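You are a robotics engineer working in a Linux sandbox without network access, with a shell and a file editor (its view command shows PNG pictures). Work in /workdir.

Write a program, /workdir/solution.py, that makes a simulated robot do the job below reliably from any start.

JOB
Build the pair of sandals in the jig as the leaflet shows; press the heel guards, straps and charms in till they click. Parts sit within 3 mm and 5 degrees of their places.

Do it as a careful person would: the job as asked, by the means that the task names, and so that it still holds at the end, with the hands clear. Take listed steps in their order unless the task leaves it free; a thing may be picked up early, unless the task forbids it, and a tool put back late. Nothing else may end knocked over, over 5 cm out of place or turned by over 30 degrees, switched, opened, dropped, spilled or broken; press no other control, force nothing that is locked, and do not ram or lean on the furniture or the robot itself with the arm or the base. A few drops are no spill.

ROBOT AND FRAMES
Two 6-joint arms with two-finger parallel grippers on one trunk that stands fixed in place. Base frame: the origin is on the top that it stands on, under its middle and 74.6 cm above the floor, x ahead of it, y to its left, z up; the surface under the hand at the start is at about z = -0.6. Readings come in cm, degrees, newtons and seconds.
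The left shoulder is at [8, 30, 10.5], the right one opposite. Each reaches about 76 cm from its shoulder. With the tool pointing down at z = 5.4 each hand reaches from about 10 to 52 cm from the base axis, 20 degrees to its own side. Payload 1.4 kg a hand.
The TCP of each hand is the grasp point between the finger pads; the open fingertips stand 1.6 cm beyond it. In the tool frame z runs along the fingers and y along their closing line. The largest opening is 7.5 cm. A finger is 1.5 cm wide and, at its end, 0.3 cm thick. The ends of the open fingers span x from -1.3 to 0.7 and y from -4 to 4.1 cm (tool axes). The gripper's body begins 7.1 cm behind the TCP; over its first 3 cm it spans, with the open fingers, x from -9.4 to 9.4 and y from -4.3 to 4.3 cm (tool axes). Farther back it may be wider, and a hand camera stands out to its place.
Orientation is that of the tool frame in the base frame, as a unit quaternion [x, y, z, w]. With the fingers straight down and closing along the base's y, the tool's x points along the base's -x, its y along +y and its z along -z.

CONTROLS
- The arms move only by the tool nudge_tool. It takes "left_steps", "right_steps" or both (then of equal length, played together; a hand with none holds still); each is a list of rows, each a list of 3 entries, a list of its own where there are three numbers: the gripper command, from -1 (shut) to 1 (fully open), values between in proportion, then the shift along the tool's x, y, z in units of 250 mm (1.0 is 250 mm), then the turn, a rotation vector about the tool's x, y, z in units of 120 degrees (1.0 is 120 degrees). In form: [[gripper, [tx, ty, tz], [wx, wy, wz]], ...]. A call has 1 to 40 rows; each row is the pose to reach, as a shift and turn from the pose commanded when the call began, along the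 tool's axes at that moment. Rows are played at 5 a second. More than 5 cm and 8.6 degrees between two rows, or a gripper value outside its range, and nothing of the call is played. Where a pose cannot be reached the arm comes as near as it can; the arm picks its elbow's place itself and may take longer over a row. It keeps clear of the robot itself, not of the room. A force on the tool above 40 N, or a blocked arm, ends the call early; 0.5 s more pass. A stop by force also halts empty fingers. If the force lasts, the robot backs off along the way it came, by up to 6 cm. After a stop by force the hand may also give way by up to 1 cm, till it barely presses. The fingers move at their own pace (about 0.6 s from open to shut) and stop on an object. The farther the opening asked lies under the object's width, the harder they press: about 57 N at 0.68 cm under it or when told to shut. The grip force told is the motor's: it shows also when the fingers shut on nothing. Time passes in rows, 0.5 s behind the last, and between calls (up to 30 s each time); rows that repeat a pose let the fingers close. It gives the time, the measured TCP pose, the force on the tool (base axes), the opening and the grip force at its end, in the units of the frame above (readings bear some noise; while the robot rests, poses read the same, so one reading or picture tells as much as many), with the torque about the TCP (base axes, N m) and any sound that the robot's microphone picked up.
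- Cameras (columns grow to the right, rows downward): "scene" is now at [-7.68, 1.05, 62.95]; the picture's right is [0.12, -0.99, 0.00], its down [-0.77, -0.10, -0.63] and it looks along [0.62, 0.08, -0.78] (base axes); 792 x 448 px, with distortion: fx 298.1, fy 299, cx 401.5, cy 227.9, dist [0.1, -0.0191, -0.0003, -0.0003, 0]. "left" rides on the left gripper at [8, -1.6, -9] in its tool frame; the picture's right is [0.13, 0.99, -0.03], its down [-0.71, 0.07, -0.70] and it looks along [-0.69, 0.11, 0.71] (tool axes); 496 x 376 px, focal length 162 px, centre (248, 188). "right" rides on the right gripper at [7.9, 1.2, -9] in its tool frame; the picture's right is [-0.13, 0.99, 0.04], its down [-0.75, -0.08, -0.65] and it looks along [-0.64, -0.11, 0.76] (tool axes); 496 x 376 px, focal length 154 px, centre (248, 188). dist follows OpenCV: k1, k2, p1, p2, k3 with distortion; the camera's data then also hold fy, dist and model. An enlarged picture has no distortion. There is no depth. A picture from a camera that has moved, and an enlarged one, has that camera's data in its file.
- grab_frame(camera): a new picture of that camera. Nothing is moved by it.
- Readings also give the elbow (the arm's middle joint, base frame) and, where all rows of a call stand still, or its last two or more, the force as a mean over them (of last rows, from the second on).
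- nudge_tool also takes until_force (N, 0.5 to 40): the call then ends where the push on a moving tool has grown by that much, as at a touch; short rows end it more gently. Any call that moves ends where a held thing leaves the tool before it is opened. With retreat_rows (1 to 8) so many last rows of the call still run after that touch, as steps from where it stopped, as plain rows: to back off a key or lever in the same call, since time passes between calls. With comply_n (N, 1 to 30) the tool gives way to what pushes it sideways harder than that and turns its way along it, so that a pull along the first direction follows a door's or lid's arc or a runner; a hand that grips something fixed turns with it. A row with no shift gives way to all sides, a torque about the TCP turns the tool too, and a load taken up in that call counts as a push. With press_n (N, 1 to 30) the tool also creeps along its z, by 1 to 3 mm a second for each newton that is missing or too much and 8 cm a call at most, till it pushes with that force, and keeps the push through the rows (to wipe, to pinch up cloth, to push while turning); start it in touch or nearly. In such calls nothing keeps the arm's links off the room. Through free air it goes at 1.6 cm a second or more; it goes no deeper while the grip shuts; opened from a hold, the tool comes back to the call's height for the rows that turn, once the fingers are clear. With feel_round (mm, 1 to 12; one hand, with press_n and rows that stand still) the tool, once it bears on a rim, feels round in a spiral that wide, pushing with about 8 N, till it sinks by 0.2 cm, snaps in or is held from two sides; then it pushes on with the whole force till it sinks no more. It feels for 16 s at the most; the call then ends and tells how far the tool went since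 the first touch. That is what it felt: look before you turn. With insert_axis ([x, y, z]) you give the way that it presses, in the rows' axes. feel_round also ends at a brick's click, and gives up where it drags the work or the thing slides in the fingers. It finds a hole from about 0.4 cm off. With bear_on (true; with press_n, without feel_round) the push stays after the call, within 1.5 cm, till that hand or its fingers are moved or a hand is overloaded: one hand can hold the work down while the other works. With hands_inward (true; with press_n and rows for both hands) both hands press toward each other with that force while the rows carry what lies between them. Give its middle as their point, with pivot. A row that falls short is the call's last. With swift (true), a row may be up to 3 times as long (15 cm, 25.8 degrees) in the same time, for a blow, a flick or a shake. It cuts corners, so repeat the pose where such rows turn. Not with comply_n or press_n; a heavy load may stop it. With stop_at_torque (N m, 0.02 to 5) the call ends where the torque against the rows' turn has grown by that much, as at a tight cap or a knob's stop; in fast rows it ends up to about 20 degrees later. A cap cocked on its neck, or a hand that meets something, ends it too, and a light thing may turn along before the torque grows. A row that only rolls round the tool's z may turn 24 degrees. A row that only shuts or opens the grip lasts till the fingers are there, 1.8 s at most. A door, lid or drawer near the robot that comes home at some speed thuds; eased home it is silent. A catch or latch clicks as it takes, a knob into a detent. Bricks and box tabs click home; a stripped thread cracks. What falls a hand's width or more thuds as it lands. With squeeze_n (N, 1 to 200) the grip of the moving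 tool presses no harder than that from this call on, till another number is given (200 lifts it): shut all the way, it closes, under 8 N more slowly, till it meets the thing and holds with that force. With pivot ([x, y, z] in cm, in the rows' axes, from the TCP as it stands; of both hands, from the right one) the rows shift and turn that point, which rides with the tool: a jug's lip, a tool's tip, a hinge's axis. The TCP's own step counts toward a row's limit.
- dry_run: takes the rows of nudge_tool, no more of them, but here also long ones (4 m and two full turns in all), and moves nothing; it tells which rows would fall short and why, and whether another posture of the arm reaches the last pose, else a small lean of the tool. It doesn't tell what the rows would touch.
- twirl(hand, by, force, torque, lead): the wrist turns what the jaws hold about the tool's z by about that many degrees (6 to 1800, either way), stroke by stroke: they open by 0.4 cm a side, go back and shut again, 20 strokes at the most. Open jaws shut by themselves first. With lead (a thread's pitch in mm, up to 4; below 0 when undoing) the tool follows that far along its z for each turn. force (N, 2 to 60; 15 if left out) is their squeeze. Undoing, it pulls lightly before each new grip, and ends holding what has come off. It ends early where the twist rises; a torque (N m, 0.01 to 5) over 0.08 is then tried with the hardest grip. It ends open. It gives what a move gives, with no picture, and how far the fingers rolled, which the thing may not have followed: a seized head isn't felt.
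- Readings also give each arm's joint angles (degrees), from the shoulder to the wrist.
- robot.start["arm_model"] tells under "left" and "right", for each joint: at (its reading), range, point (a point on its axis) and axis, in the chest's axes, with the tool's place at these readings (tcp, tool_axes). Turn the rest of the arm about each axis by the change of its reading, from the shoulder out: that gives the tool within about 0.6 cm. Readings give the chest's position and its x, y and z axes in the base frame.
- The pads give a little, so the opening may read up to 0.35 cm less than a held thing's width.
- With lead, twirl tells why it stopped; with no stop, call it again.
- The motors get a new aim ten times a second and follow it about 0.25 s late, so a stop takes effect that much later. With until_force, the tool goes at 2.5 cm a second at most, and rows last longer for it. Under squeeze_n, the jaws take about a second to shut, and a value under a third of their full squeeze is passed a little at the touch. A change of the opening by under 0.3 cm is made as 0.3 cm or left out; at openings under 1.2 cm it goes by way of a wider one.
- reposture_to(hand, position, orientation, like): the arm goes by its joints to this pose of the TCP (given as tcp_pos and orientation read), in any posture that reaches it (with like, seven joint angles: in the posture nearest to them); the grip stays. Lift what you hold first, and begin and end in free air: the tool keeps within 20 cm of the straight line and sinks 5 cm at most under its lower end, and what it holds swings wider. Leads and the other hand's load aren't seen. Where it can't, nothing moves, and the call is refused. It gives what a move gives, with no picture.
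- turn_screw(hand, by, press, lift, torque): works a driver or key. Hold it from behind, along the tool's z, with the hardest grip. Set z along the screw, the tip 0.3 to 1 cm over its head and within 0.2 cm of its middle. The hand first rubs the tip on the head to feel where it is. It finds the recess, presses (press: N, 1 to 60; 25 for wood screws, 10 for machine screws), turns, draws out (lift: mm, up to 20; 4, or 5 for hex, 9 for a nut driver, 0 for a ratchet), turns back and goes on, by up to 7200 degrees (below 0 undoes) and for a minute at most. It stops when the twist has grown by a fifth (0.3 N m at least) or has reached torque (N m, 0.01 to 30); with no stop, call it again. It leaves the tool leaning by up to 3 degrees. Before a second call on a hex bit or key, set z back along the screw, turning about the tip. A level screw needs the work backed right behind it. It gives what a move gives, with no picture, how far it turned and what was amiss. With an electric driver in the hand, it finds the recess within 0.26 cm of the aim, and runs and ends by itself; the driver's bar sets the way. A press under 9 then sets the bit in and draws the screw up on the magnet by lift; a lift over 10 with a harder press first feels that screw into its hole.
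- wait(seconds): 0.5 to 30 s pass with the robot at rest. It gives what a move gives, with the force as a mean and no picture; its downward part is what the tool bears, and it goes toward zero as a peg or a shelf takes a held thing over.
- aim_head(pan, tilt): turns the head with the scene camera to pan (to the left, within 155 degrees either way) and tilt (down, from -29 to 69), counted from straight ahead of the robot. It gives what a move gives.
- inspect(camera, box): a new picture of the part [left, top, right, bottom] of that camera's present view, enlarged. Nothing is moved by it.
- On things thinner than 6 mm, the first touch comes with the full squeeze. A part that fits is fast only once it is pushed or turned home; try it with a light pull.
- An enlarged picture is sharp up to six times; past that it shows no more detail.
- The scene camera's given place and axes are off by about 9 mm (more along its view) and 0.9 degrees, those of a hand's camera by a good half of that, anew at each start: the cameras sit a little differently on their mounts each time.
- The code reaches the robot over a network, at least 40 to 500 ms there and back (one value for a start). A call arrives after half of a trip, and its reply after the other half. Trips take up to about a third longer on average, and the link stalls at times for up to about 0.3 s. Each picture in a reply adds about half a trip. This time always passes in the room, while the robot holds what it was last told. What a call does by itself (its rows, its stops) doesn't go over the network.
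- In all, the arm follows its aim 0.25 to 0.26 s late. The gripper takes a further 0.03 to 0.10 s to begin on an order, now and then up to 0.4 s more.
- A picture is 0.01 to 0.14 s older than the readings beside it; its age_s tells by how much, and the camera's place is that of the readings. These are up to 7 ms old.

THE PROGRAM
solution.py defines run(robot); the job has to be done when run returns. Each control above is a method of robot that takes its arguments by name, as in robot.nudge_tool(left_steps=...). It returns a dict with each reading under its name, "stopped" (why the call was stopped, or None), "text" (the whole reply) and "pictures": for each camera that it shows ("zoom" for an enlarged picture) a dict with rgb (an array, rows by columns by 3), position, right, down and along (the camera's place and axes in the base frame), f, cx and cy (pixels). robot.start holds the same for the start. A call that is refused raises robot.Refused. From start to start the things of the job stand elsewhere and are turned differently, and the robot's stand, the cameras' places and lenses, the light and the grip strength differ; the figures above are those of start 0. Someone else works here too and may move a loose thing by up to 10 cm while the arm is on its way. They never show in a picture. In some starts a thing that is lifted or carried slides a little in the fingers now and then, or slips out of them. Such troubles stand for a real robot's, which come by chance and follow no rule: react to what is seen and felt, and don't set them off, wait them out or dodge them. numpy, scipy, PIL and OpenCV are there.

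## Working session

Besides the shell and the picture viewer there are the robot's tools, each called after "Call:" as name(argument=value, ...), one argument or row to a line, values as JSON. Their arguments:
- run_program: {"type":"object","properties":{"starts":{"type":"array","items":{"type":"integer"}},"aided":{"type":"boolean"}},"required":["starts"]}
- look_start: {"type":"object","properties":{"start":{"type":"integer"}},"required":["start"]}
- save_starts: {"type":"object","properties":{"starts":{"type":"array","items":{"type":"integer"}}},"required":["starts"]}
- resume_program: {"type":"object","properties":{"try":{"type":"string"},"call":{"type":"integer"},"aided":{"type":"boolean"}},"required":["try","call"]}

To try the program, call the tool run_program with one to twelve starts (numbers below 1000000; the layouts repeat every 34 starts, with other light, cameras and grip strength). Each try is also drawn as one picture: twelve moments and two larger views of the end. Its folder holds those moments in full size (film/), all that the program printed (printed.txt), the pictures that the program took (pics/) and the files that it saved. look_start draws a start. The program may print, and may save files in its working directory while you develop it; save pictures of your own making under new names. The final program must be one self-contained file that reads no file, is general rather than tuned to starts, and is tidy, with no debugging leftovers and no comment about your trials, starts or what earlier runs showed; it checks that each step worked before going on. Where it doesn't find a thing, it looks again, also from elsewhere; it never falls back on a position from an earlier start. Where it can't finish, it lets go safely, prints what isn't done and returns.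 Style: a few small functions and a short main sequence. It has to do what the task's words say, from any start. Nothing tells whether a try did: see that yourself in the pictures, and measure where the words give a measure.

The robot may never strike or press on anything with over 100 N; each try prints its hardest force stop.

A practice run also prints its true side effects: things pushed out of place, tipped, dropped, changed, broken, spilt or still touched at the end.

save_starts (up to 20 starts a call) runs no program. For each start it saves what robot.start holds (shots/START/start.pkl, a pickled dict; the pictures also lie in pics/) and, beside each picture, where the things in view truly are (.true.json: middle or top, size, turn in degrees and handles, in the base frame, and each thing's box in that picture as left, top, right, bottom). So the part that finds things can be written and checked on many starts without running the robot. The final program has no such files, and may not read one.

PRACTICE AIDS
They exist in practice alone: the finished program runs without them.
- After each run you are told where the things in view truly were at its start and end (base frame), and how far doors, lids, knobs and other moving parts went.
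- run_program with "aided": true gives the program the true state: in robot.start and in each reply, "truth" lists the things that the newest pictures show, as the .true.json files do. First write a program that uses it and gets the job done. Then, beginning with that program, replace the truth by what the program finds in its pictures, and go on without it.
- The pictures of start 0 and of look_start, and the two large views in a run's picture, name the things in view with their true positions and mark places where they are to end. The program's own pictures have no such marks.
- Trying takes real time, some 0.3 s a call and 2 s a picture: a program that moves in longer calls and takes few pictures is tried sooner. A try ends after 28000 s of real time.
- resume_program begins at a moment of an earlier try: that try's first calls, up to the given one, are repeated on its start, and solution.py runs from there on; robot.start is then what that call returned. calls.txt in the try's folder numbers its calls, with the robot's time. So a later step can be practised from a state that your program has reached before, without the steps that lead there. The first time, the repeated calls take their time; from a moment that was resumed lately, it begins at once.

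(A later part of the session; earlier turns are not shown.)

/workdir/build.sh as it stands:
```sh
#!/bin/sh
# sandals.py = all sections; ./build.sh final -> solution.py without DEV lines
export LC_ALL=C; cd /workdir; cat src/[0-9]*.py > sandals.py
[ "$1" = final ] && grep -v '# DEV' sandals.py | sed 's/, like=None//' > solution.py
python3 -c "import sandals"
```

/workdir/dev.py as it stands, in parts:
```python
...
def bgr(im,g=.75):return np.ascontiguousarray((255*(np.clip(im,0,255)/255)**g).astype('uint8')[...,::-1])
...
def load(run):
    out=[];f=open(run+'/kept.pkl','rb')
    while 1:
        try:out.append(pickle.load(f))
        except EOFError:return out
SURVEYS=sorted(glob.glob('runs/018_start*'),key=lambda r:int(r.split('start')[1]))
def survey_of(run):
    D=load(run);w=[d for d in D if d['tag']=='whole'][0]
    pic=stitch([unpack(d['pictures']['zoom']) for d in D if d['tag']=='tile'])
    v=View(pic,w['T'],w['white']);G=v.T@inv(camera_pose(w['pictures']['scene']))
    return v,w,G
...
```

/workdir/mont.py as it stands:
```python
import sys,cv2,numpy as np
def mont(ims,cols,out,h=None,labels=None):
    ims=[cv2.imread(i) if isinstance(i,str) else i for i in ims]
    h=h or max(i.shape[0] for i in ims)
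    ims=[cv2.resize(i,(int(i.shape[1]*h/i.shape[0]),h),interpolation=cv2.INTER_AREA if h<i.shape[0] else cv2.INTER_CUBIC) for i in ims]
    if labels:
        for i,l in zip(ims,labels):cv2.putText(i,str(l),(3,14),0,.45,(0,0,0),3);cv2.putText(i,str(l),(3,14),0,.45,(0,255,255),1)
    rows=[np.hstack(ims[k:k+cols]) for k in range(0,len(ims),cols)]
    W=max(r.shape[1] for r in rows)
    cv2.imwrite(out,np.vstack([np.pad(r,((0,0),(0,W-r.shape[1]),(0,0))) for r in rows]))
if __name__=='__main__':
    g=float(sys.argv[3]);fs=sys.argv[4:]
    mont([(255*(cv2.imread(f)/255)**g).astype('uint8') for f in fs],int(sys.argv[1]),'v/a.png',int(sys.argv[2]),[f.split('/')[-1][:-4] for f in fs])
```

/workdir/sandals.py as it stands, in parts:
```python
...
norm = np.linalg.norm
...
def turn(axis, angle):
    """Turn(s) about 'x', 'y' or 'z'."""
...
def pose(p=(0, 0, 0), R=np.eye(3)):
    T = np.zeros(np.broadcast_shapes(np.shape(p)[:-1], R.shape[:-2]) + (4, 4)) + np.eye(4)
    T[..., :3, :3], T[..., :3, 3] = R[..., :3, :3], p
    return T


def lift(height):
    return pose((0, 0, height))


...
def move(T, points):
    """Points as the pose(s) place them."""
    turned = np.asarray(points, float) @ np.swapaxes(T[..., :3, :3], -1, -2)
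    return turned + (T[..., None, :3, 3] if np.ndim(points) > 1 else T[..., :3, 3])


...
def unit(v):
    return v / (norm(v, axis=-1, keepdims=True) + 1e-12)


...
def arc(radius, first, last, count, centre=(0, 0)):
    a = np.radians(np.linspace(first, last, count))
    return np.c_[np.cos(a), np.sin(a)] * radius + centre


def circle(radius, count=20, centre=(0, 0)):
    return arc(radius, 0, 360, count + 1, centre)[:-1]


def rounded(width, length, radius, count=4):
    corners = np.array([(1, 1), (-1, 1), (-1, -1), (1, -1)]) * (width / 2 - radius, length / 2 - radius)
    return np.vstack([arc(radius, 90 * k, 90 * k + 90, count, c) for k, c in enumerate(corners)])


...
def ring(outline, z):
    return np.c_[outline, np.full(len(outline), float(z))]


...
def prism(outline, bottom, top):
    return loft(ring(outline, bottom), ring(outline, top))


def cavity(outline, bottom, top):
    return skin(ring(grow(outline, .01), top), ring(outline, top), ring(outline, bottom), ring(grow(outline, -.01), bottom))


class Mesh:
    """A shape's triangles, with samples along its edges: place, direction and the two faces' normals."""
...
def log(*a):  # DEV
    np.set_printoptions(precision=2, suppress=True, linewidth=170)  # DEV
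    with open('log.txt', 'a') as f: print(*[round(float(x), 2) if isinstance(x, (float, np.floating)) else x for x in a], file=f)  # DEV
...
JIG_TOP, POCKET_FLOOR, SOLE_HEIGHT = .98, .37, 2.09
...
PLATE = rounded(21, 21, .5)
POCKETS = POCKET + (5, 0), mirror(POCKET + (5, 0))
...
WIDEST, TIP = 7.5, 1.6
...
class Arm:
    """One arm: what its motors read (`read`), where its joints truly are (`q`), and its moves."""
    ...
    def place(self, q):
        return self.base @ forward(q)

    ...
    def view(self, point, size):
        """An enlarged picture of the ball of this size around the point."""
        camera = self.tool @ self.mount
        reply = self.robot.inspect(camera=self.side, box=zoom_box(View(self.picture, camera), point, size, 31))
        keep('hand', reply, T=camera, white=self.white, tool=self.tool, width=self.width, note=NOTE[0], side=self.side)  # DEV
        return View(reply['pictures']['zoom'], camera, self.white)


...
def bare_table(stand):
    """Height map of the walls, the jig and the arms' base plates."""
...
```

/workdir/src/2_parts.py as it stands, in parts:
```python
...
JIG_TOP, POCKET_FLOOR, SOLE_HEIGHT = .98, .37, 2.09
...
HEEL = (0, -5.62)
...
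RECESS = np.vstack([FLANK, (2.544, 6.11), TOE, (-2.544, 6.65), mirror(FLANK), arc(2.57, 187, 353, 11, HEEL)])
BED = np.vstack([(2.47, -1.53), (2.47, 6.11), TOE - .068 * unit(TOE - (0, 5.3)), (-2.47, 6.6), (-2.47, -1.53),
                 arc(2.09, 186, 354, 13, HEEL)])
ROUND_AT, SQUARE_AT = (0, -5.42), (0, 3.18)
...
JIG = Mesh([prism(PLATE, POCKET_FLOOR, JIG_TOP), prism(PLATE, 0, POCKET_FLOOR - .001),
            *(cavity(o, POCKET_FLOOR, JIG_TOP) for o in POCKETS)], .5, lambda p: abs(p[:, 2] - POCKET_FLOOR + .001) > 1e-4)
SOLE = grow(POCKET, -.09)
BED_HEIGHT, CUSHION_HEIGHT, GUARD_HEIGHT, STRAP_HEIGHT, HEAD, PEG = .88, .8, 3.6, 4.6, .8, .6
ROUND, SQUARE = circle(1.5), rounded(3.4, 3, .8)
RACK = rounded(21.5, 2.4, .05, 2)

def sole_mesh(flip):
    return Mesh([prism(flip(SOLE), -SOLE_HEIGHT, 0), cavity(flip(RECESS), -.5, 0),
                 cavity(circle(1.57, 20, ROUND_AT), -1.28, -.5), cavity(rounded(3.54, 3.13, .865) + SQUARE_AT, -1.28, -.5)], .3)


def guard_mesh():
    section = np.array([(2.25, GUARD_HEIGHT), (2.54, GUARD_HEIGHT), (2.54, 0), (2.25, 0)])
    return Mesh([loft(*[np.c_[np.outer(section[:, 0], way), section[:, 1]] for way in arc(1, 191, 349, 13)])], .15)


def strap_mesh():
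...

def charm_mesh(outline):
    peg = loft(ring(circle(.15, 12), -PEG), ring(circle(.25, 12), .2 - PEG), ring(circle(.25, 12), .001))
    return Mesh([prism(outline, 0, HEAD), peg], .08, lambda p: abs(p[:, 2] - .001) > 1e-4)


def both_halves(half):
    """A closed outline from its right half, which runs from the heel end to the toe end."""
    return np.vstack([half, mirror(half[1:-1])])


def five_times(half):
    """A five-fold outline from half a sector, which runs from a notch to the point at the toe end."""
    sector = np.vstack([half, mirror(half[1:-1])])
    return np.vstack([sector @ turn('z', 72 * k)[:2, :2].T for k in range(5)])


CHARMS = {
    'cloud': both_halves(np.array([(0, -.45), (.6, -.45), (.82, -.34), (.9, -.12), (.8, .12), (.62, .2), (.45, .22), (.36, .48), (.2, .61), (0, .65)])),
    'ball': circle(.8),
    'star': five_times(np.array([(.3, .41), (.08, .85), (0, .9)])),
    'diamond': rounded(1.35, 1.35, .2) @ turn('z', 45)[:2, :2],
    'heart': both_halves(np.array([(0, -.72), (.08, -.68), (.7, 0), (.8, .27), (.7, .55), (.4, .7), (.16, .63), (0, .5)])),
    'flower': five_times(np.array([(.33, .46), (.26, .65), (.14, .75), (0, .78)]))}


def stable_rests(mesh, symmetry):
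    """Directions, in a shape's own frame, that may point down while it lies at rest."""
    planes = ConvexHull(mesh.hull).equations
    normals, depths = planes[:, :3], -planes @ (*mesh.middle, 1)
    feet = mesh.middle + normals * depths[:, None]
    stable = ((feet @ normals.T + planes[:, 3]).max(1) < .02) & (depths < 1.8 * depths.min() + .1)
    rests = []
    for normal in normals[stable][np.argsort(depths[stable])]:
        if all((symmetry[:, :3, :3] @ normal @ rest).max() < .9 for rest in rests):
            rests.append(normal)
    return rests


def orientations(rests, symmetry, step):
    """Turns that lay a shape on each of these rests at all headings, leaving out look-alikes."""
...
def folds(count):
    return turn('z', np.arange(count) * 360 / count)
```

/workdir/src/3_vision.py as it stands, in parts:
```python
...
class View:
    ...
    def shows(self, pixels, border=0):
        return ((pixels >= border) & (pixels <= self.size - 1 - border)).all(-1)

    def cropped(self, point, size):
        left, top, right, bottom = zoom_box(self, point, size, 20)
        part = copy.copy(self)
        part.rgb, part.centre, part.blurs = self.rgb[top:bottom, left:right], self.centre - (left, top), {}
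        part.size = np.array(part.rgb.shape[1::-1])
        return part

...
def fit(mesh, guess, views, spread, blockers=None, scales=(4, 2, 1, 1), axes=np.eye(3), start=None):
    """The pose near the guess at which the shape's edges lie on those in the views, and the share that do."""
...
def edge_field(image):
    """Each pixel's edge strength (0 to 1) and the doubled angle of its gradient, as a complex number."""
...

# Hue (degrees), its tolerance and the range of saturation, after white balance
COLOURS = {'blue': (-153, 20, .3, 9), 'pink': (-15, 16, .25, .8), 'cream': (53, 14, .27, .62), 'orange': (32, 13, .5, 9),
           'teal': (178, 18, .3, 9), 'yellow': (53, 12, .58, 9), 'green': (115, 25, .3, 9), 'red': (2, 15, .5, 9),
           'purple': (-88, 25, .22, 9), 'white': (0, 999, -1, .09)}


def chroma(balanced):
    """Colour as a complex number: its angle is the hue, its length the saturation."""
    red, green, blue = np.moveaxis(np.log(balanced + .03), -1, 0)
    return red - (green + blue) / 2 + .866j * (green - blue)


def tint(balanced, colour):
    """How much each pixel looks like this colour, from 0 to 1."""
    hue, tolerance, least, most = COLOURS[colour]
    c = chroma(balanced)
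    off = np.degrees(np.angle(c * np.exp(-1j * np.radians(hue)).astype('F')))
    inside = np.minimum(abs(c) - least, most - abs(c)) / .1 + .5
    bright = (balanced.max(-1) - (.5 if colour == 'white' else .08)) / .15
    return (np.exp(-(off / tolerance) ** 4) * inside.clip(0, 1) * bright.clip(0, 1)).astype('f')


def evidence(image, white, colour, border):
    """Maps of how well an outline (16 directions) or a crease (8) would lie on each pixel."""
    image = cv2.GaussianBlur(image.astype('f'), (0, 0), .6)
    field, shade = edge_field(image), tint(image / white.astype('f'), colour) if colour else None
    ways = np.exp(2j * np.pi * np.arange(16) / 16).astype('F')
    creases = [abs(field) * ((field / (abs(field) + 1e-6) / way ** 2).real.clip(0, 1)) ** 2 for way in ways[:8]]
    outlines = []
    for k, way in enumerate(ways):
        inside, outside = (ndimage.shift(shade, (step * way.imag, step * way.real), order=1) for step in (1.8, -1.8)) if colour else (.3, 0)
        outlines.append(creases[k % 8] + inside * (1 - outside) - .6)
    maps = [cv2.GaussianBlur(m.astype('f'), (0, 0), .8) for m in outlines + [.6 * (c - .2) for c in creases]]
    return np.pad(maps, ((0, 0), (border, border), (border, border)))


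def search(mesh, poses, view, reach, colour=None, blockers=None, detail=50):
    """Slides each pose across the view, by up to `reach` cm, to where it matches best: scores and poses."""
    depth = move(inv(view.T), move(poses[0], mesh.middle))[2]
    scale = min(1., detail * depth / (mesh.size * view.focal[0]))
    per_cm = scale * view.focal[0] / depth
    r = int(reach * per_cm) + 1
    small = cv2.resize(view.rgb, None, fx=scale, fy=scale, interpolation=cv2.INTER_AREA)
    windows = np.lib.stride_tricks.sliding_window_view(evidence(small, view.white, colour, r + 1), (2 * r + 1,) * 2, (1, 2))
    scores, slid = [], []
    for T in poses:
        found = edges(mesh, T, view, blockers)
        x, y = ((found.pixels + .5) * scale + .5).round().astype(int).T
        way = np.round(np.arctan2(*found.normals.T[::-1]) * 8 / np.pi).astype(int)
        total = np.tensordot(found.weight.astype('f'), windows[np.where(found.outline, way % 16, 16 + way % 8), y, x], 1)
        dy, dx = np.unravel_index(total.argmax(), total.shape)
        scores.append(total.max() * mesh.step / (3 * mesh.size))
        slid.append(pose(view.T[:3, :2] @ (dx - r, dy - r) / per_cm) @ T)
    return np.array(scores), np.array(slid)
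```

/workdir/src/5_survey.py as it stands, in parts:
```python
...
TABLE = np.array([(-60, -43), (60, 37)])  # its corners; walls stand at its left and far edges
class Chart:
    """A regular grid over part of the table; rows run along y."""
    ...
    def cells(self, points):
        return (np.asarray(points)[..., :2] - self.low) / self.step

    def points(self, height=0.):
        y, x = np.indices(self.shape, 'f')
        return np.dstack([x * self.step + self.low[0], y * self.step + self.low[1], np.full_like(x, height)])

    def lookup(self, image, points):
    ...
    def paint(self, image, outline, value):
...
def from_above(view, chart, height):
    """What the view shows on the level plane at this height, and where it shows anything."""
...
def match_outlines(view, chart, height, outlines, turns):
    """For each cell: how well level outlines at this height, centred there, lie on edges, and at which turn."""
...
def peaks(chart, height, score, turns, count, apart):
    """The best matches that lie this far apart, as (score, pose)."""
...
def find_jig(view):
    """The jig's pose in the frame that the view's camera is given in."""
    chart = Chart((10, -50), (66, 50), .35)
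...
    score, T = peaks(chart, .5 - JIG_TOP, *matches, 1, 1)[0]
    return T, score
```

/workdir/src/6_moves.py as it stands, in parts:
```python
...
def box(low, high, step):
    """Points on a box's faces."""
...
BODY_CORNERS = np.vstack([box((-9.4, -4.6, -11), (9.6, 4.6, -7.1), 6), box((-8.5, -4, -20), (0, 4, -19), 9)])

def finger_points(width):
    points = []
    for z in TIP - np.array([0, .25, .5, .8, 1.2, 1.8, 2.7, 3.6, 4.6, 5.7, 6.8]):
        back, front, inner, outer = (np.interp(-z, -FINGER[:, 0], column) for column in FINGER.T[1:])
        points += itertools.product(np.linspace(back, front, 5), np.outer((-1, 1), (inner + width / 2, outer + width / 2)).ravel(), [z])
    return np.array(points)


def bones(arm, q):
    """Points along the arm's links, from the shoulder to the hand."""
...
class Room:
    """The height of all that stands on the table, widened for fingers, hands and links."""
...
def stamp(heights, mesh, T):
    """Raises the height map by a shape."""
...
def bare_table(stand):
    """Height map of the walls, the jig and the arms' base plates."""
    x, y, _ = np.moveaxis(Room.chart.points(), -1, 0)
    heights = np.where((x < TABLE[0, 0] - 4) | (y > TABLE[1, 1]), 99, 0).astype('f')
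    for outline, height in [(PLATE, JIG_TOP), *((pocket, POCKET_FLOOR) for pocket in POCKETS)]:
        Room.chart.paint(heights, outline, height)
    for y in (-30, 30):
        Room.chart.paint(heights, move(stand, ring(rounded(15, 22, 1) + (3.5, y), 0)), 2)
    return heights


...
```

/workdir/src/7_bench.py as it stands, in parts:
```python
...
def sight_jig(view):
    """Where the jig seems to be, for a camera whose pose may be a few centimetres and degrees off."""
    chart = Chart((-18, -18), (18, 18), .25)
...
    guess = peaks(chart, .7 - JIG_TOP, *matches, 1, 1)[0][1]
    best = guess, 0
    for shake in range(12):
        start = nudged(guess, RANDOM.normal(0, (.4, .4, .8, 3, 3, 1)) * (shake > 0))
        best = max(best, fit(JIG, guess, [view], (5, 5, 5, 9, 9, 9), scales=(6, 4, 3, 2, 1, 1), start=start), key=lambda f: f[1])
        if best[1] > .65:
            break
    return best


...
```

View /workdir/v/a.png

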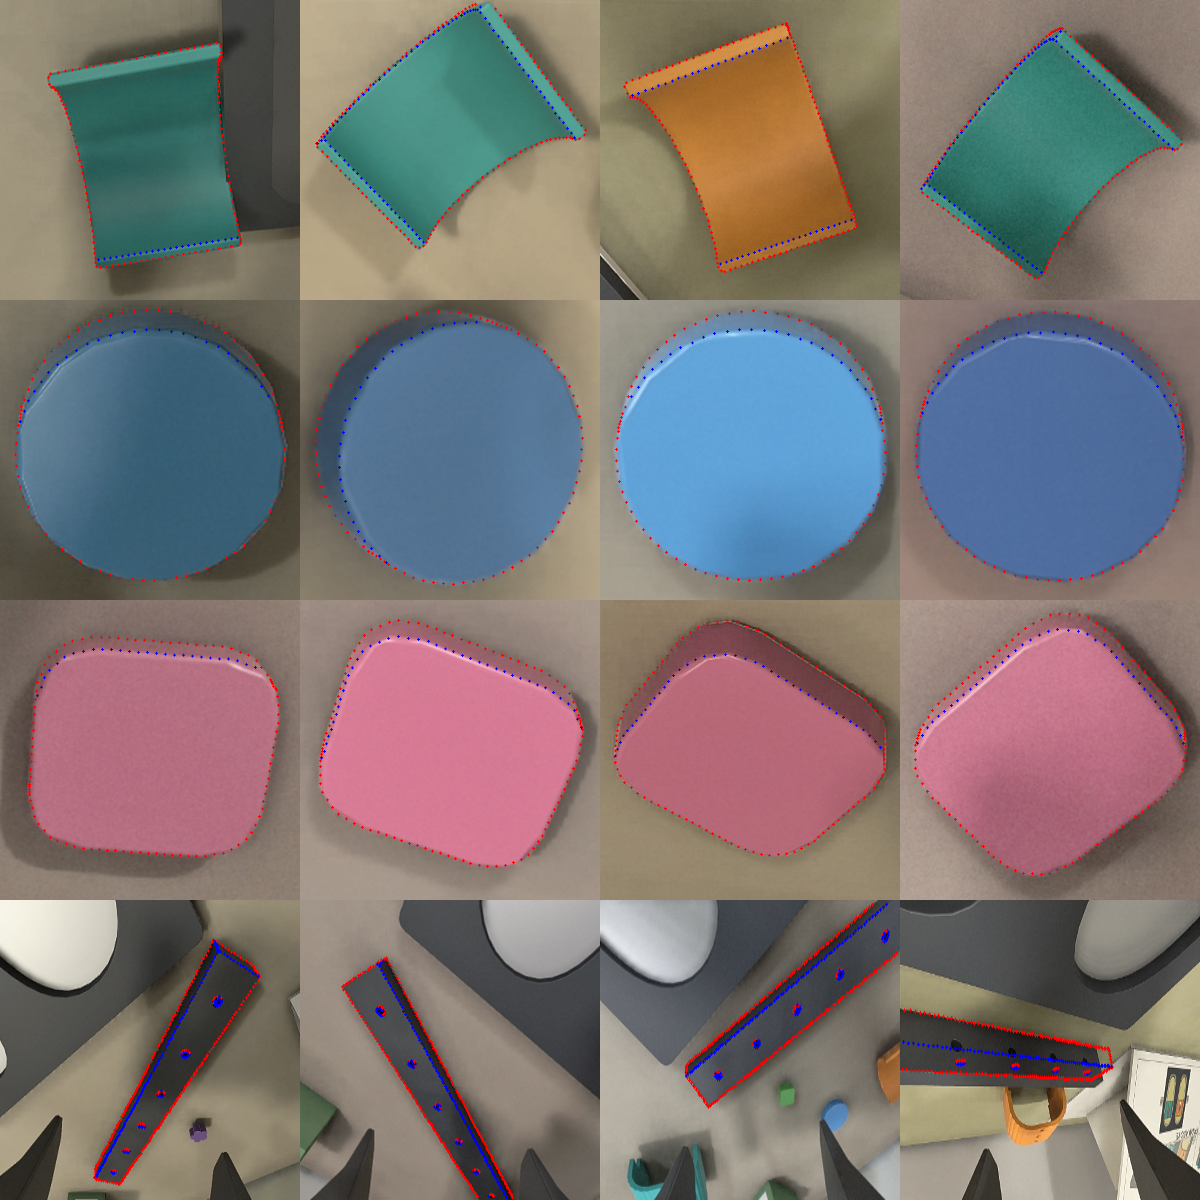

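```bash
cd /workdir && python3 - <<'E'
p='src/2_parts.py';s=open(p).read()
a=s.index("CHARMS = {");b=s.index("def stable_rests")
s=s[:a]+'''CHARMS = {
    'cloud': both_halves(np.array([(0, -.48), (.606, -.476), (.79, -.386), (.874, -.19), (.876, -.02), (.68, .19), (.475, .22),
                                   (.424, .443), (.216, .601), (0, .643)])),
    'ball': circle(.777, 24),
    'star': five_times(np.array([(.305, .42), (.076, .832), (0, .867)])),
    'diamond': rounded(1.342, 1.342, .18, 3) @ turn('z', 45)[:2, :2],
    'heart': both_halves(np.array([(0, -.764), (.085, -.682), (.733, .021), (.809, .253), (.736, .518), (.514, .692), (.223, .695), (0, .525)])),
    'flower': five_times(np.array([(.317, .437), (.287, .62), (.166, .749), (0, .799)]))}


'''+s[b:]
s=s.replace("ring(circle(.15, 12), -PEG), ring(circle(.25, 12), .2 - PEG), ring(circle(.25, 12), .001)","ring(circle(.138, 12), -PEG), ring(circle(.24, 12), .19 - PEG), ring(circle(.24, 12), .001)")
s=s.replace("BED_HEIGHT, CUSHION_HEIGHT, GUARD_HEIGHT, STRAP_HEIGHT, HEAD, PEG = .88, .8, 3.6, 4.6, .8, .6","BED_HEIGHT, CUSHION_HEIGHT, GUARD_HEIGHT, STRAP_HEIGHT, RACK_HEIGHT, HEAD, PEG = .88, .78, 3.54, 4.6, 1.4, .8, .6")
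s=s.replace("ROUND, SQUARE = circle(1.5), rounded(3.4, 3, .8)\nRACK = rounded(21.5, 2.4, .05, 2)","ROUND, SQUARE = circle(1.475, 24), rounded(3.37, 2.97, .68)\nRACK_HOLES = [(3.6 * k - 9, 0) for k in range(6)]")
s=s.replace("(2.25, GUARD_HEIGHT), (2.54, GUARD_HEIGHT), (2.54, 0), (2.25, 0)","(2.215, GUARD_HEIGHT), (2.485, GUARD_HEIGHT), (2.485, 0), (2.215, 0)").replace("arc(1, 191, 349, 13)","arc(1, 190.2, 349.8, 13)")
s=s.replace('''def charm_mesh''','''def rack_mesh():
    holes = [cavity(circle(.27, 12, at), RACK_HEIGHT - .5, RACK_HEIGHT) for at in RACK_HOLES]
    return Mesh([prism(rounded(21.6, 2.8, .03, 2), 0, RACK_HEIGHT), *holes], .2)


def charm_mesh''')
s+='''

class Part:
    """A thing on the table. Its place is `seat` in the frame of its `host`, which it enters by `entry` cm."""

    def __init__(self, name, kind, mesh, colour, symmetry=folds(1), host=None, seat=None, entry=0., outlines=None):
        self.name, self.kind, self.mesh, self.colour, self.symmetry = name, kind, mesh, colour, symmetry
        self.host, self.seat, self.entry, self.outlines = host, seat, entry, outlines
        self.rests = stable_rests(mesh, symmetry) if outlines is None and kind != 'rack' else [np.array([0, 0, -1.])]
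        self.T, self.placed, self.seen_closely, self.wrong_places = None, False, False, []

    @property
    def middle(self):
        return move(self.T, self.mesh.middle)

    def poses_at(self, point, step):
        """All the ways it may lie with its middle at the point."""
        return pose(point) @ orientations(self.rests, self.symmetry, step) @ pose(-self.mesh.middle)


def make_parts():
    """The rack, and the parts in the order of the leaflet."""
    jig = Part('jig', 'jig', JIG, 'dark')
    jig.T, jig.placed = np.eye(4), True
    feet = [('left', mirror, -5, 'orange', [('cloud', 'white', 1), ('ball', 'blue', 24), ('star', 'yellow', 5)]),
            ('right', np.array, 5, 'teal', [('diamond', 'green', 4), ('heart', 'red', 1), ('flower', 'purple', 5)])]
    either_end = np.array([np.eye(4), lift(GUARD_HEIGHT) @ turn('y', 180)])
    either_face = np.array([np.eye(4), lift(CUSHION_HEIGHT) @ turn('y', 180)])
    parts = []
    for foot, flip, x, colour, charms in feet:
        sole = Part(foot + ' sole', 'sole', sole_mesh(flip), 'white', folds(1), jig, pose((x, 0, POCKET_FLOOR + SOLE_HEIGHT)), .6,
                    [flip(SOLE), flip(RECESS)])
        strap = Part(colour + ' strap', 'strap', strap_mesh(), colour, folds(1), sole, pose((0, 3, -1)), 1.)
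        parts += [sole, strap,
                  Part(colour + ' heel guard', 'guard', guard_mesh(), colour, either_end, sole, pose((*HEEL, -1.5)), 1.5),
                  Part(foot + ' footbed', 'footbed', Mesh([prism(flip(BED), 0, BED_HEIGHT)], .3), 'cream', folds(1), sole, lift(-.5), .5, [flip(BED)])]
        for name, outline, shade, count, at in ('round', ROUND, 'blue', 24, ROUND_AT), ('square', SQUARE, 'pink', 2, SQUARE_AT):
            parts.append(Part('%s %s cushion' % (foot, name), 'cushion', Mesh([prism(outline, 0, CUSHION_HEIGHT)], .12), shade,
                              (folds(count)[:, None] @ either_face).reshape(-1, 4, 4), sole, pose((*at, -1.28)), .78))
        for y, (name, shade, count) in zip((-1.9, 0, 1.9), charms):
            parts.append(Part('%s %s charm' % (shade, name), 'charm', charm_mesh(CHARMS[name]), shade, folds(count), strap,
                              pose((0, y, STRAP_HEIGHT)), PEG))
    parts.sort(key=lambda part: ('sole', 'cushion', 'footbed', 'guard', 'strap', 'charm').index(part.kind))
    return Part('rack', 'rack', rack_mesh(), 'dark', folds(2)), parts
'''
open(p,'w').write(s)
p='src/3_vision.py';s=open(p).read()
a=s.index("# Hue (degrees)");b=s.index("def chroma")
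s=s[:a]+'''# Hue (degrees), its tolerance and the range of saturation, after white balance
COLOURS = {'blue': (-153, 20, .3, 9), 'pink': (-15, 16, .25, .8), 'cream': (53, 14, .27, .62), 'orange': (32, 13, .5, 9),
           'teal': (178, 18, .3, 9), 'yellow': (53, 12, .58, 9), 'green': (115, 25, .3, 9), 'red': (2, 15, .5, 9),
           'purple': (-88, 25, .22, 9), 'white': (0, 999, -1, .09), 'dark': (0, 999, -1, .25)}


'''+s[b:]
s=s.replace("""    bright = (balanced.max(-1) - (.5 if colour == 'white' else .08)) / .15
""","""    level = balanced.max(-1)
    bright = {'white': level - .45, 'dark': np.minimum(.62 - level, 9 * level)}.get(colour, level - .08) / .15
""")
s=s.replace("""    field, shade = edge_field(image), tint(image / white.astype('f'), colour) if colour else None
""","""    field, shade = edge_field(image), tint(image / white.astype('f'), colour)
""").replace(" for step in (1.8, -1.8)) if colour else (.3, 0)"," for step in (1.8, -1.8))").replace("reach, colour=None, blockers","reach, colour, blockers")
s+='''

def best_pose(part, poses, view, reach, spread, tries=4, blockers=None):
    """The best fit among the poses that match best when slid across the view: its score and the pose."""
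    scores, slid = search(part.mesh, poses, view, reach, part.colour, blockers)
    pixel = part.mesh.size * view.focal[0] / norm(slid[0, :3, 3] - view.T[:3, 3]) / 50
    scales = np.maximum(1, np.array([1.5, 1, .6, .3]) * pixel)
    fits = [fit(part.mesh, slid[i], [view], spread, blockers, scales) for i in np.argsort(-scores)[:tries]]
    fitted = np.array([T for T, _ in fits])
    scores = (search(part.mesh, fitted, view, 0, part.colour, blockers)[0] + [share for _, share in fits]) / 2
    return scores.max(), fitted[scores.argmax()]
'''
open(p,'w').write(s)
p='src/5_survey.py';s=open(p).read()
s+='''

PLAN = Chart(*TABLE, .16)


def silhouette(view, points, height=.6):
    """Mask, on the plan of the table at this height, of what these points' hull hides in the view."""
    eye = view.T[:3, 3]
    flat = eye + (points - eye) * (eye[2] - height) / np.maximum(eye[2] - points[:, 2:], 1)
    mask = np.zeros(PLAN.shape, 'uint8')
    PLAN.paint(mask, cv2.convexHull(flat[:, :2].astype('f'))[:, 0], 1)
    return cv2.dilate(mask, np.ones((5, 5), 'uint8')) > 0


def not_table(balanced, shown):
    """Mask of the plan's cells that do not have the table's colour."""
    soft = cv2.GaussianBlur(balanced, (0, 0), 1.2)
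    colour, level = chroma(soft), soft.mean(-1)
    sample = shown & (abs(colour) > .07) & (level > .5)
    usual = np.median(colour.real[sample]) + 1j * np.median(colour.imag[sample])
    plain = (abs(colour - usual) < .05 + .2 * abs(usual)) & (level > .4 * np.median(level[sample]))
    return ndimage.binary_opening(shown & ~plain, iterations=2)


def thick_parts(mask, radius):
    """The portion of a mask on the plan that discs of this radius can cover."""
    core = ndimage.distance_transform_edt(mask) * PLAN.step > radius
    return ndimage.distance_transform_edt(~core) * PLAN.step < radius + .5 if core.any() else core


def likely_spots(part, balanced, allowed):
    """Points on the plan where a patch of the part's size and colour shows."""
    shade, sigma = tint(balanced, part.colour), part.mesh.size / 5 / PLAN.step
    if part.colour == 'white':
        field = edge_field(150 * cv2.GaussianBlur(balanced, (0, 0), .6)) * allowed
        busy = ndimage.gaussian_filter(abs(field), sigma) - abs(ndimage.gaussian_filter(field, sigma))
        likeness = 3 * busy * cv2.GaussianBlur(shade * allowed, (0, 0), sigma / 2)
    else:
        likeness = cv2.GaussianBlur(shade * allowed, (0, 0), sigma) - .8 * cv2.blur(shade, (int(7 * sigma),) * 2) * (part.kind != 'rack')
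    spots = peaks(PLAN, .6, likeness, 0 * likeness, 8, part.mesh.size / 2)
    return [T[:3, 3] for score, T in spots if score > max(.05, .3 * spots[0][0])]


def outline_poses(part, view):
    """For each good match of a long flat part's outline: both ways round that it may lie."""
    top, bottom = part.mesh.hull[:, 2].max(), part.mesh.hull[:, 2].min()
    chart = Chart(*TABLE, .3)
    matches = match_outlines(view, chart, top - bottom, part.outlines, np.arange(0, 360, 5))
    return [T @ turn('z', [-2, 0, 2, 178, 180, 182]) for _, T in peaks(chart, -bottom, *matches, 6, 5)]


def lowered(mesh, T, eye, support):
    """The pose, slid along the line of sight till the shape rests on the support's height."""
    sight = unit(move(T, mesh.middle) - eye)
    steps = np.arange(-6, 6, .02)[:, None] * sight
    clearance = move(T, mesh.hull)[:, 2].min() + steps[:, 2] - support(move(T, mesh.middle) + steps)
    return pose(steps[np.argmax(clearance <= 0)]) @ T if clearance.min() <= 0 else T
'''
open(p,'w').write(s)
E
./build.sh; cat > t22.py <<'E'
from dev import *
import sys
for r in SURVEYS[int(sys.argv[1]):int(sys.argv[2])]:
    t0=time.time();v,w,G=survey_of(r);rack,parts=make_parts();im,sh=from_above(v,PLAN,.6);bal=im/v.white.astype('f')
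    nt=not_table(bal,sh);big=thick_parts(nt,6);allowed=sh&~big
    tr=w['truth'];S=w['stand']
    H=bare_table(S);memo={}
    line=[];items=[]
    done=[parts[0].host]
    for p in [rack]+sorted(parts,key=lambda p:-p.mesh.size):
        al=allowed.copy()
        for o in done:
            if o.colour==p.colour:al&=~silhouette(v,move(o.T,o.mesh.hull))
        if p.outlines is not None:
            if p.kind not in memo:memo[p.kind]=outline_poses(p,v)
            sets=memo[p.kind]
        else:sets=[p.poses_at(x,20 if p.kind=='charm' else 4 if p.kind=='rack' else 12) for x in likely_spots(p,bal,al)]
        res=[]
        for P in sets:
            c=move(P[0],p.mesh.middle)
            if p.outlines is None:P=np.array([lowered(p.mesh,T,v.T[:3,3],lambda x:0) for T in P])
            res.append(best_pose(p,P,v.cropped(c,1.7*p.mesh.size+1),.3*p.mesh.size if p.outlines is None else .5,(.5,.5,.1,2,2,10),2))
        res.sort(key=lambda x:-x[0])
        if not res:line.append('%s NONE'%p.name);continue
        if p.kind=='cushion':res=[x for x in res if all(norm(x[1][:3,3]-o.T[:3,3])>2 for o in done)]
        p.T=res[0][1];done.append(p);items.append((p.mesh,p.T))
        others=[x[0] for x in res if norm(move(x[1],p.mesh.middle)-p.middle)>1.5]
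        key=p.name.split();key=[k for k in key if not(p.kind=='cushion' and k in('left','right'))]
        d=[norm((move(G,t['centre'])-p.middle)[:2]) for t in tr if all(k in t['name'] for k in key)]
        line.append('%s %.2f/%.2f%s'%(key[-2][:3]+key[-1][:2] if len(key)>1 else key[0],res[0][0],max(others,default=0),' ERR%.0f'%min(d) if d and min(d)>3 else ''))
    print(r[-2:],'%.0fs'%(time.time()-t0),' '.join(line))
    pickle.dump({p.name:p.T for p in [rack]+parts},open(r+'/found.pkl','wb'))
E
python3 t22.py 0 6 > v/o1 & python3 t22.py 6 12 > v/o2; wait; cat v/o1 v/o2
```

```text
t1 12s rack 0.81/0.41 lefso 0.66/0.59 ERR86 rigso 0.81/0.53 leffo 0.82/0.78 rigfo 0.82/0.76 orast 1.02/0.34 teast 0.89/0.18 heegu 0.90/0.27 heegu 0.96/0.18 squcu 0.87/0.78 squcu 0.78/0.00 roucu 1.04/1.04 roucu 1.04/0.12 stach 0.86/0.24 heach 0.43/0.21 cloch 0.37/0.33 ERR52 diach 0.29/0.28 floch 0.81/0.19 balch 0.94/0.35
t3 11s rack 0.81/0.72 lefso 0.83/0.62 rigso 0.77/0.76 ERR72 leffo 0.88/0.86 rigfo 0.88/0.83 orast 0.86/0.02 teast 0.81/0.52 heegu 0.85/0.22 heegu 0.76/0.00 squcu 0.85/0.83 squcu 0.83/0.17 roucu 1.02/1.02 roucu 1.02/0.10 stach 0.20/0.15 ERR38 heach 0.80/0.32 cloch 0.77/0.47 diach 0.86/0.16 floch 0.66/0.00 balch 0.96/0.40
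t5 11s rack 0.75/0.51 lefso 0.87/0.78 rigso 0.85/0.79 leffo 0.64/0.49 rigfo 0.59/0.59 orast 0.83/0.51 teast 1.08/0.20 heegu 0.90/0.36 heegu 0.88/0.33 squcu 0.85/0.78 squcu 0.78/0.00 roucu 0.99/0.96 roucu 0.96/0.16 stach 0.87/0.00 heach 0.33/0.30 cloch 0.41/0.39 ERR58 diach 0.66/0.15 floch 0.84/0.00 balch 0.96/0.30
t7 13s rack 0.88/0.59 lefso 0.80/0.73 rigso 0.81/0.71 leffo 0.71/0.67 ERR59 rigfo 0.76/0.64 orast 0.84/0.73 teast 0.82/0.70 heegu 0.98/0.33 heegu 0.94/0.19 squcu 0.87/0.87 squcu 0.87/0.00 roucu 1.04/0.96 roucu 0.96/0.08 stach 0.87/0.23 heach 0.76/0.38 cloch 0.56/0.37 diach 0.78/0.31 floch 0.83/0.19 balch 0.97/0.25
12 14s rack 0.78/0.56 lefso 0.79/0.69 rigso 0.69/0.61 ERR82 leffo 0.88/0.74 rigfo 0.82/0.80 ERR54 orast 0.86/0.76 teast 0.99/0.91 heegu 0.86/0.71 heegu 0.89/0.26 squcu 0.85/0.80 squcu 0.80/0.00 roucu 1.03/1.00 roucu 1.00/0.14 stach 0.85/0.21 heach 0.41/0.27 cloch 0.54/0.37 diach 0.84/0.28 floch 0.79/0.00 balch 0.39/0.33 ERR49
13 12s rack 0.85/0.67 lefso 0.86/0.56 rigso 0.82/0.78 leffo 0.90/0.76 rigfo 0.83/0.80 ERR61 orast 0.85/0.42 teast 0.86/0.19 heegu 0.96/0.25 heegu 0.16/0.16 ERR3 squcu 0.80/0.77 squcu 0.77/0.00 roucu 1.04/0.71 roucu 0.71/0.15 stach 0.83/0.21 heach 0.31/0.31 cloch 0.42/0.38 ERR73 diach 0.80/0.24 floch 0.83/0.00 balch 0.98/0.41
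17 14s rack 0.85/0.58 lefso 0.84/0.72 rigso 0.81/0.68 leffo 0.56/0.53 ERR36 rigfo 0.63/0.46 orast 0.86/0.77 teast 0.78/0.77 heegu 0.87/0.30 heegu 0.91/0.24 squcu 0.80/0.79 squcu 0.79/0.70 roucu 0.98/0.95 roucu 0.95/0.18 stach 0.72/0.26 heach 0.66/0.31 cloch 0.71/0.42 diach 0.82/0.20 floch 0.19/0.16 ERR41 balch 0.94/0.46
18 13s rack 0.68/0.50 lefso 0.77/0.48 ERR89 rigso 0.87/0.50 leffo 0.58/0.52 rigfo 0.57/0.52 orast 0.71/0.69 teast 0.93/0.75 heegu 0.89/0.33 heegu 1.00/0.28 squcu 0.77/0.63 squcu 0.63/0.00 roucu 0.99/0.95 roucu 0.95/0.19 stach 0.88/0.25 heach 0.36/0.22 cloch 0.67/0.47 diach 0.77/0.32 floch 0.84/0.24 balch 0.94/0.34
20 12s rack 0.65/0.44 lefso 0.89/0.78 rigso 0.92/0.79 leffo 0.78/0.71 rigfo 0.74/0.73 ERR56 orast 0.87/0.16 teast 0.58/0.04 heegu 0.76/0.26 heegu 0.84/0.23 squcu 0.77/0.71 squcu 0.71/0.19 roucu 1.01/1.00 roucu 1.00/0.13 stach 0.75/0.28 heach 0.66/0.26 cloch 0.64/0.45 diach 0.80/0.19 floch 0.73/0.11 balch 0.97/0.44
24 12s rack 0.84/0.64 lefso 0.81/0.76 rigso 0.83/0.76 leffo 0.86/0.75 rigfo 0.82/0.79 orast 0.81/0.72 teast 0.88/0.73 heegu 0.90/0.28 heegu 0.91/0.16 squcu 0.86/0.85 squcu 0.85/0.78 roucu 1.02/0.98 roucu 0.98/0.09 stach 0.85/0.28 heach 0.83/0.36 cloch 0.49/0.48 ERR50 diach 0.85/0.20 floch 0.80/0.00 balch 0.23/0.22 ERR45
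27 13s rack 0.84/0.67 lefso 0.87/0.77 ERR74 rigso 0.93/0.66 leffo 0.91/0.62 rigfo 0.87/0.68 ERR63 orast 0.91/0.82 teast 0.78/0.36 heegu 0.87/0.81 heegu 0.94/0.32 squcu 0.84/0.84 squcu 0.84/0.78 roucu 1.03/1.00 roucu 1.00/0.19 stach 0.83/0.22 heach 0.90/0.35 cloch 0.44/0.42 diach 0.77/0.24 floch 0.81/0.00 balch 0.94/0.27
28 12s rack 0.68/0.41 lefso 0.83/0.71 rigso 0.81/0.74 leffo 0.92/0.73 rigfo 0.86/0.84 ERR62 orast 0.91/0.25 teast 1.09/0.33 heegu 0.85/0.83 heegu 0.96/0.32 squcu 0.80/0.75 squcu 0.75/0.00 roucu 1.03/1.03 roucu 1.03/0.19 stach 0.77/0.19 heach 0.74/0.27 cloch 0.41/0.40 ERR46 diach 0.81/0.16 floch 0.79/0.15 balch 0.93/0.38
```

```bash
cd /workdir && cat >> src/5_survey.py <<'E'


def matches(part, view, pose_sets, support, reach):
    """Score and pose of the best fit from each set of poses."""
    found = []
    for poses in pose_sets:
        middle = move(poses[0], part.mesh.middle)
        if all(norm((middle - place)[:2]) > 2 for place in part.wrong_places):
            poses = np.array([lowered(part.mesh, T, view.T[:3, 3], support) for T in poses])
            found.append(best_pose(part, poses, view.cropped(middle, 1.7 * part.mesh.size + 1), reach, (.5, .5, .1, 2, 2, 10), 2))
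    return [(score, T) for score, T in found if score > .4]


def best_assignment(group, options):
    """One pose or None for each of these like parts, no two in the same place."""
    def worth(choice):
        places = [move(T, part.mesh.middle) for part, (_, T) in zip(group, choice) if T is not None]
        apart = all(norm(a - b) > 2.5 for a, b in itertools.combinations(places, 2))
        return sum(score for score, _ in choice) * apart
    return [T for _, T in max(itertools.product(*(found + [(.1, None)] for found in options)), key=worth)]


def find_parts(view, wanted, known, ground, covered):
    """Looks for the wanted parts, the large ones first. Returns the mask of other things on the table."""
    image, shown = from_above(view, PLAN, .6)
    balanced, heights, known = image / view.white.astype('f'), ground.copy(), list(known)
    shapes = [silhouette(view, move(thing.T, thing.mesh.hull)) for thing in known]
    clutter = not_table(balanced, shown) & ~covered
    allowed = shown & ~covered & ~thick_parts(clutter & ~np.any(shapes, 0), 6)
    for thing in known[1:]:
        stamp(heights, thing.mesh, thing.T)

    def kin(part):
        return -round(part.mesh.size), part.kind, part.colour
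    for _, group in itertools.groupby(sorted(wanted, key=kin), kin):
        group = list(group)
        part = group[0]
        taken = np.any([shape & (thing.colour == part.colour) for thing, shape in zip(known, shapes)], 0)
        if part.outlines is None:
            spots = likely_spots(part, balanced, allowed & ~taken)
            sets, reach = [part.poses_at(spot, 8 + 30 / part.mesh.size) for spot in spots], .3 * part.mesh.size
        else:
            sets, reach = outline_poses(part, view, allowed & ~taken), .5
        support = (lambda p: Room.chart.lookup(heights, p)) if part.kind == 'charm' else (lambda p: 0)
        options = [matches(one, view, sets, support, reach) for one in group]
        log('options', part.name, [[round(float(s), 2) for s, _ in o] for o in options])  # DEV
        for one, T in zip(group, best_assignment(group, options)):
            one.T, one.seen_closely = T, False
            if T is not None:
                known.append(one)
                shapes.append(silhouette(view, move(T, one.mesh.hull)))
                stamp(heights, one.mesh, T)
    return clutter & ~np.any(shapes, 0)


def clutter_heights(clutter):
    """Guesses the height of unknown things from their breadth; the leaflet is the one that is broad and tall."""
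    labels, count = ndimage.label(ndimage.binary_opening(clutter, iterations=3))
    radii = PLAN.step * np.array([0, *ndimage.maximum(ndimage.distance_transform_edt(labels), labels, np.arange(count) + 1)])
    heights = np.select([radii > 7.5, radii > 2.2], [40, 10], 1.5 * radii)[labels]
    return PLAN.lookup(np.pad(heights[1:-1, 1:-1], 1), Room.chart.points()).astype('f')
E
python3 - <<'E'
p='/workdir/src/5_survey.py';s=open(p).read()
s=s.replace('''def outline_poses(part, view):''','''def outline_poses(part, view, allowed):''').replace('''    matches = match_outlines(view, chart, top - bottom, part.outlines, np.arange(0, 360, 5))
    return [T @ turn('z', [-2, 0, 2, 178, 180, 182]) for _, T in peaks(chart, -bottom, *matches, 6, 5)]''','''    score, turns = match_outlines(view, chart, top - bottom, part.outlines, np.arange(0, 360, 5))
    spots = peaks(chart, -bottom, score * PLAN.lookup(allowed, chart.points()), turns, 6, 5)
    return [T @ turn('z', [-2, 0, 2, 178, 180, 182]) for _, T in spots]''')
s=s.replace("    matches = match_outlines(view, chart, .5, [PLATE, *POCKETS], np.arange(-150, -29, 3))\n    score, T = peaks(chart, .5 - JIG_TOP, *matches, 1, 1)[0]","    fits = match_outlines(view, chart, .5, [PLATE, *POCKETS], np.arange(-150, -29, 3))\n    score, T = peaks(chart, .5 - JIG_TOP, *fits, 1, 1)[0]")
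open(p,'w').write(s)
p='/workdir/src/7_bench.py';s=open(p).read()
s=s.replace("    matches = match_outlines(view, chart, .7, [PLATE, *POCKETS], np.arange(-12, 13, 2))\n    guess = peaks(chart, .7 - JIG_TOP, *matches, 1, 1)[0][1]","    fits = match_outlines(view, chart, .7, [PLATE, *POCKETS], np.arange(-12, 13, 2))\n    guess = peaks(chart, .7 - JIG_TOP, *fits, 1, 1)[0][1]")
s+='''

def robot_silhouette(view, arms):
    """Mask of what the robot itself covers in the view."""
    ball, stand = box((-4.5,) * 3, (4.5,) * 3, 10), arms[0].stand
    pieces = [move(stand, np.vstack([ring(circle(5.5), 0), ring(circle(4, 8, (-6, 0)), 45)]))]
    for arm in arms:
        joints = np.vstack([move(arm.base, (0, 0, -7)), bones(arm, arm.q)[[0, 3, 4, 7, 8]]])
        pieces += [np.vstack([a + ball, b + ball]) for a, b in zip(joints, joints[1:])]
        pieces += [move(arm.tool, np.vstack([BODY_CORNERS, finger_points(WIDEST)])), move(arm.base, ring(BASE_PLATE, -10))]
    return np.any([silhouette(view, piece) for piece in pieces], 0)
'''
open(p,'w').write(s)
p='/workdir/src/6_moves.py';s=open(p).read()
s=s.replace("move(stand, ring(rounded(15, 22, 1) + (3.5, y), 0)), 2)","move(stand, ring(BASE_PLATE + (6, y), 0)), 1.5)")
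s=s.replace("def finger_points","BASE_PLATE = rounded(9, 22, .2)\n\n\ndef finger_points").replace(", 9)])\n\n\nBASE",", 9)])\nBASE")
open(p,'w').write(s)
E
./build.sh; cat >> dev.py <<'E'
class FakeRobot:
    Refused=ValueError
    def __init__(s,n):s.start=pickle.load(open(f'/workdir/shots/{n}/start.pkl','rb'))
    def reposture_to(s,**k):return s.start
def fake_arms(n,stand,qs=None):
    r=FakeRobot(n);arms=[Arm(r,s,stand) for s in('left','right')];arms[0].other,arms[1].other=arms[::-1]
    for a,q in zip(arms,qs or [np.array([0,-30,79,75,0,0.])]*2):a.read=a.command=np.array(q)
    return arms
E
cat > t22.py <<'E'
from dev import *
import sys,sandals
ims=[]
for r in SURVEYS[int(sys.argv[1]):int(sys.argv[2])]:
    L=[];sandals.log=lambda *a:L.append(a)
    t0=time.time();v,w,G=survey_of(r);rack,parts=make_parts();S=w['stand'];arms=fake_arms(r.split('start')[1],S,w['q']);H=bare_table(S)
    cov=robot_silhouette(v,arms);cl=find_parts(v,[rack]+parts,[parts[0].host],H,cov);U=clutter_heights(cl);line=[]
    for p in parts:
        if p.T is None:line.append(p.name+' NONE');continue
        key=p.name.split();key=[k for k in key if not(p.kind=='cushion' and k in('left','right'))]
        d=[norm((move(G,t['centre'])-p.middle)[:2]) for t in w['truth'] if all(k in t['name'] for k in key)]
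        if d and min(d)>3:line.append('%s ERR%.0f'%(p.name,min(d)))
    print(r[-2:],'%.0fs'%(time.time()-t0),line,[(l[1].split()[-2:][0],l[2]) for l in L if 'footbed' in l[1] or 'cloud' in l[1]])
    pickle.dump(({p.name:p.T for p in [rack]+parts},U),open(r+'/found.pkl','wb'))
    im=bgr(from_above(v,PLAN,.6)[0]/v.white*170);u=Room.chart.lookup(U,PLAN.points())
    im[cov]//=2;im[u>0]=im[u>0]*.4+np.where(u[u>0,None]>20,(0,0,150),np.where(u[u>0,None]>8,(0,100,150),(150,0,150)))
    for p in [rack]+parts:
        if p.T is not None:cv2.polylines(im,[PLAN.cells(cv2.convexHull(move(p.T,p.mesh.hull)[:,:2].astype('f'))[:,0]).round().astype('int32')],1,(255,255,0))
    cv2.imwrite(r+'/found.png',im[::-1])
E
python3 t22.py 0 6 > v/o1 & python3 t22.py 6 12 > v/o2; wait; cat v/o1 v/o2; python3 mont.py 3 400 1 runs/018_start{1,3,5,7,12,13,17,18,20,24,27,28}/found.png
```

```text
t1 12s ['right round cushion NONE', 'white cloud charm NONE'] [('left', [[0.82, 0.78], [0.76, 0.83]]), ('cloud', [[]])]
t3 11s [] [('left', [[0.88, 0.86], [0.83, 0.88]]), ('cloud', [[0.77, 0.45, 0.45]])]
t5 11s [] [('left', [[0.64, 0.49], [0.59, 0.59]]), ('cloud', [[0.45, 0.41]])]
t7 12s [] [('left', [[0.7, 0.67], [0.76, 0.64]]), ('cloud', [[0.58]])]
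12 12s ['right square cushion NONE'] [('left', [[0.88, 0.74], [0.82, 0.8]]), ('cloud', [[0.51]])]
13 11s ['right round cushion NONE', 'orange heel guard NONE', 'teal heel guard NONE', 'white cloud charm ERR81'] [('left', [[0.76, 0.9], [0.8, 0.83]]), ('cloud', [[0.43]])]
17 14s ['right footbed NONE'] [('left', [[0.53], [0.46]]), ('cloud', [[0.69]])]
18 12s ['left sole ERR41', 'right round cushion NONE', 'right square cushion NONE'] [('left', [[0.58, 0.52], [0.51, 0.57]]), ('cloud', [[0.67, 0.45]])]
20 11s ['teal strap NONE'] [('left', [[0.77, 0.71], [0.74, 0.74]]), ('cloud', [[0.66]])]
24 11s ['white cloud charm ERR45'] [('left', [[0.77, 0.86], [0.82, 0.79]]), ('cloud', [[0.48]])]
27 11s ['right sole ERR33', 'right footbed NONE', 'white cloud charm NONE'] [('left', [[0.91], [0.87]]), ('cloud', [[]])]
28 12s ['orange heel guard ERR3', 'white cloud charm ERR46'] [('left', [[0.92, 0.73], [0.86, 0.84]]), ('cloud', [[0.42]])]
```

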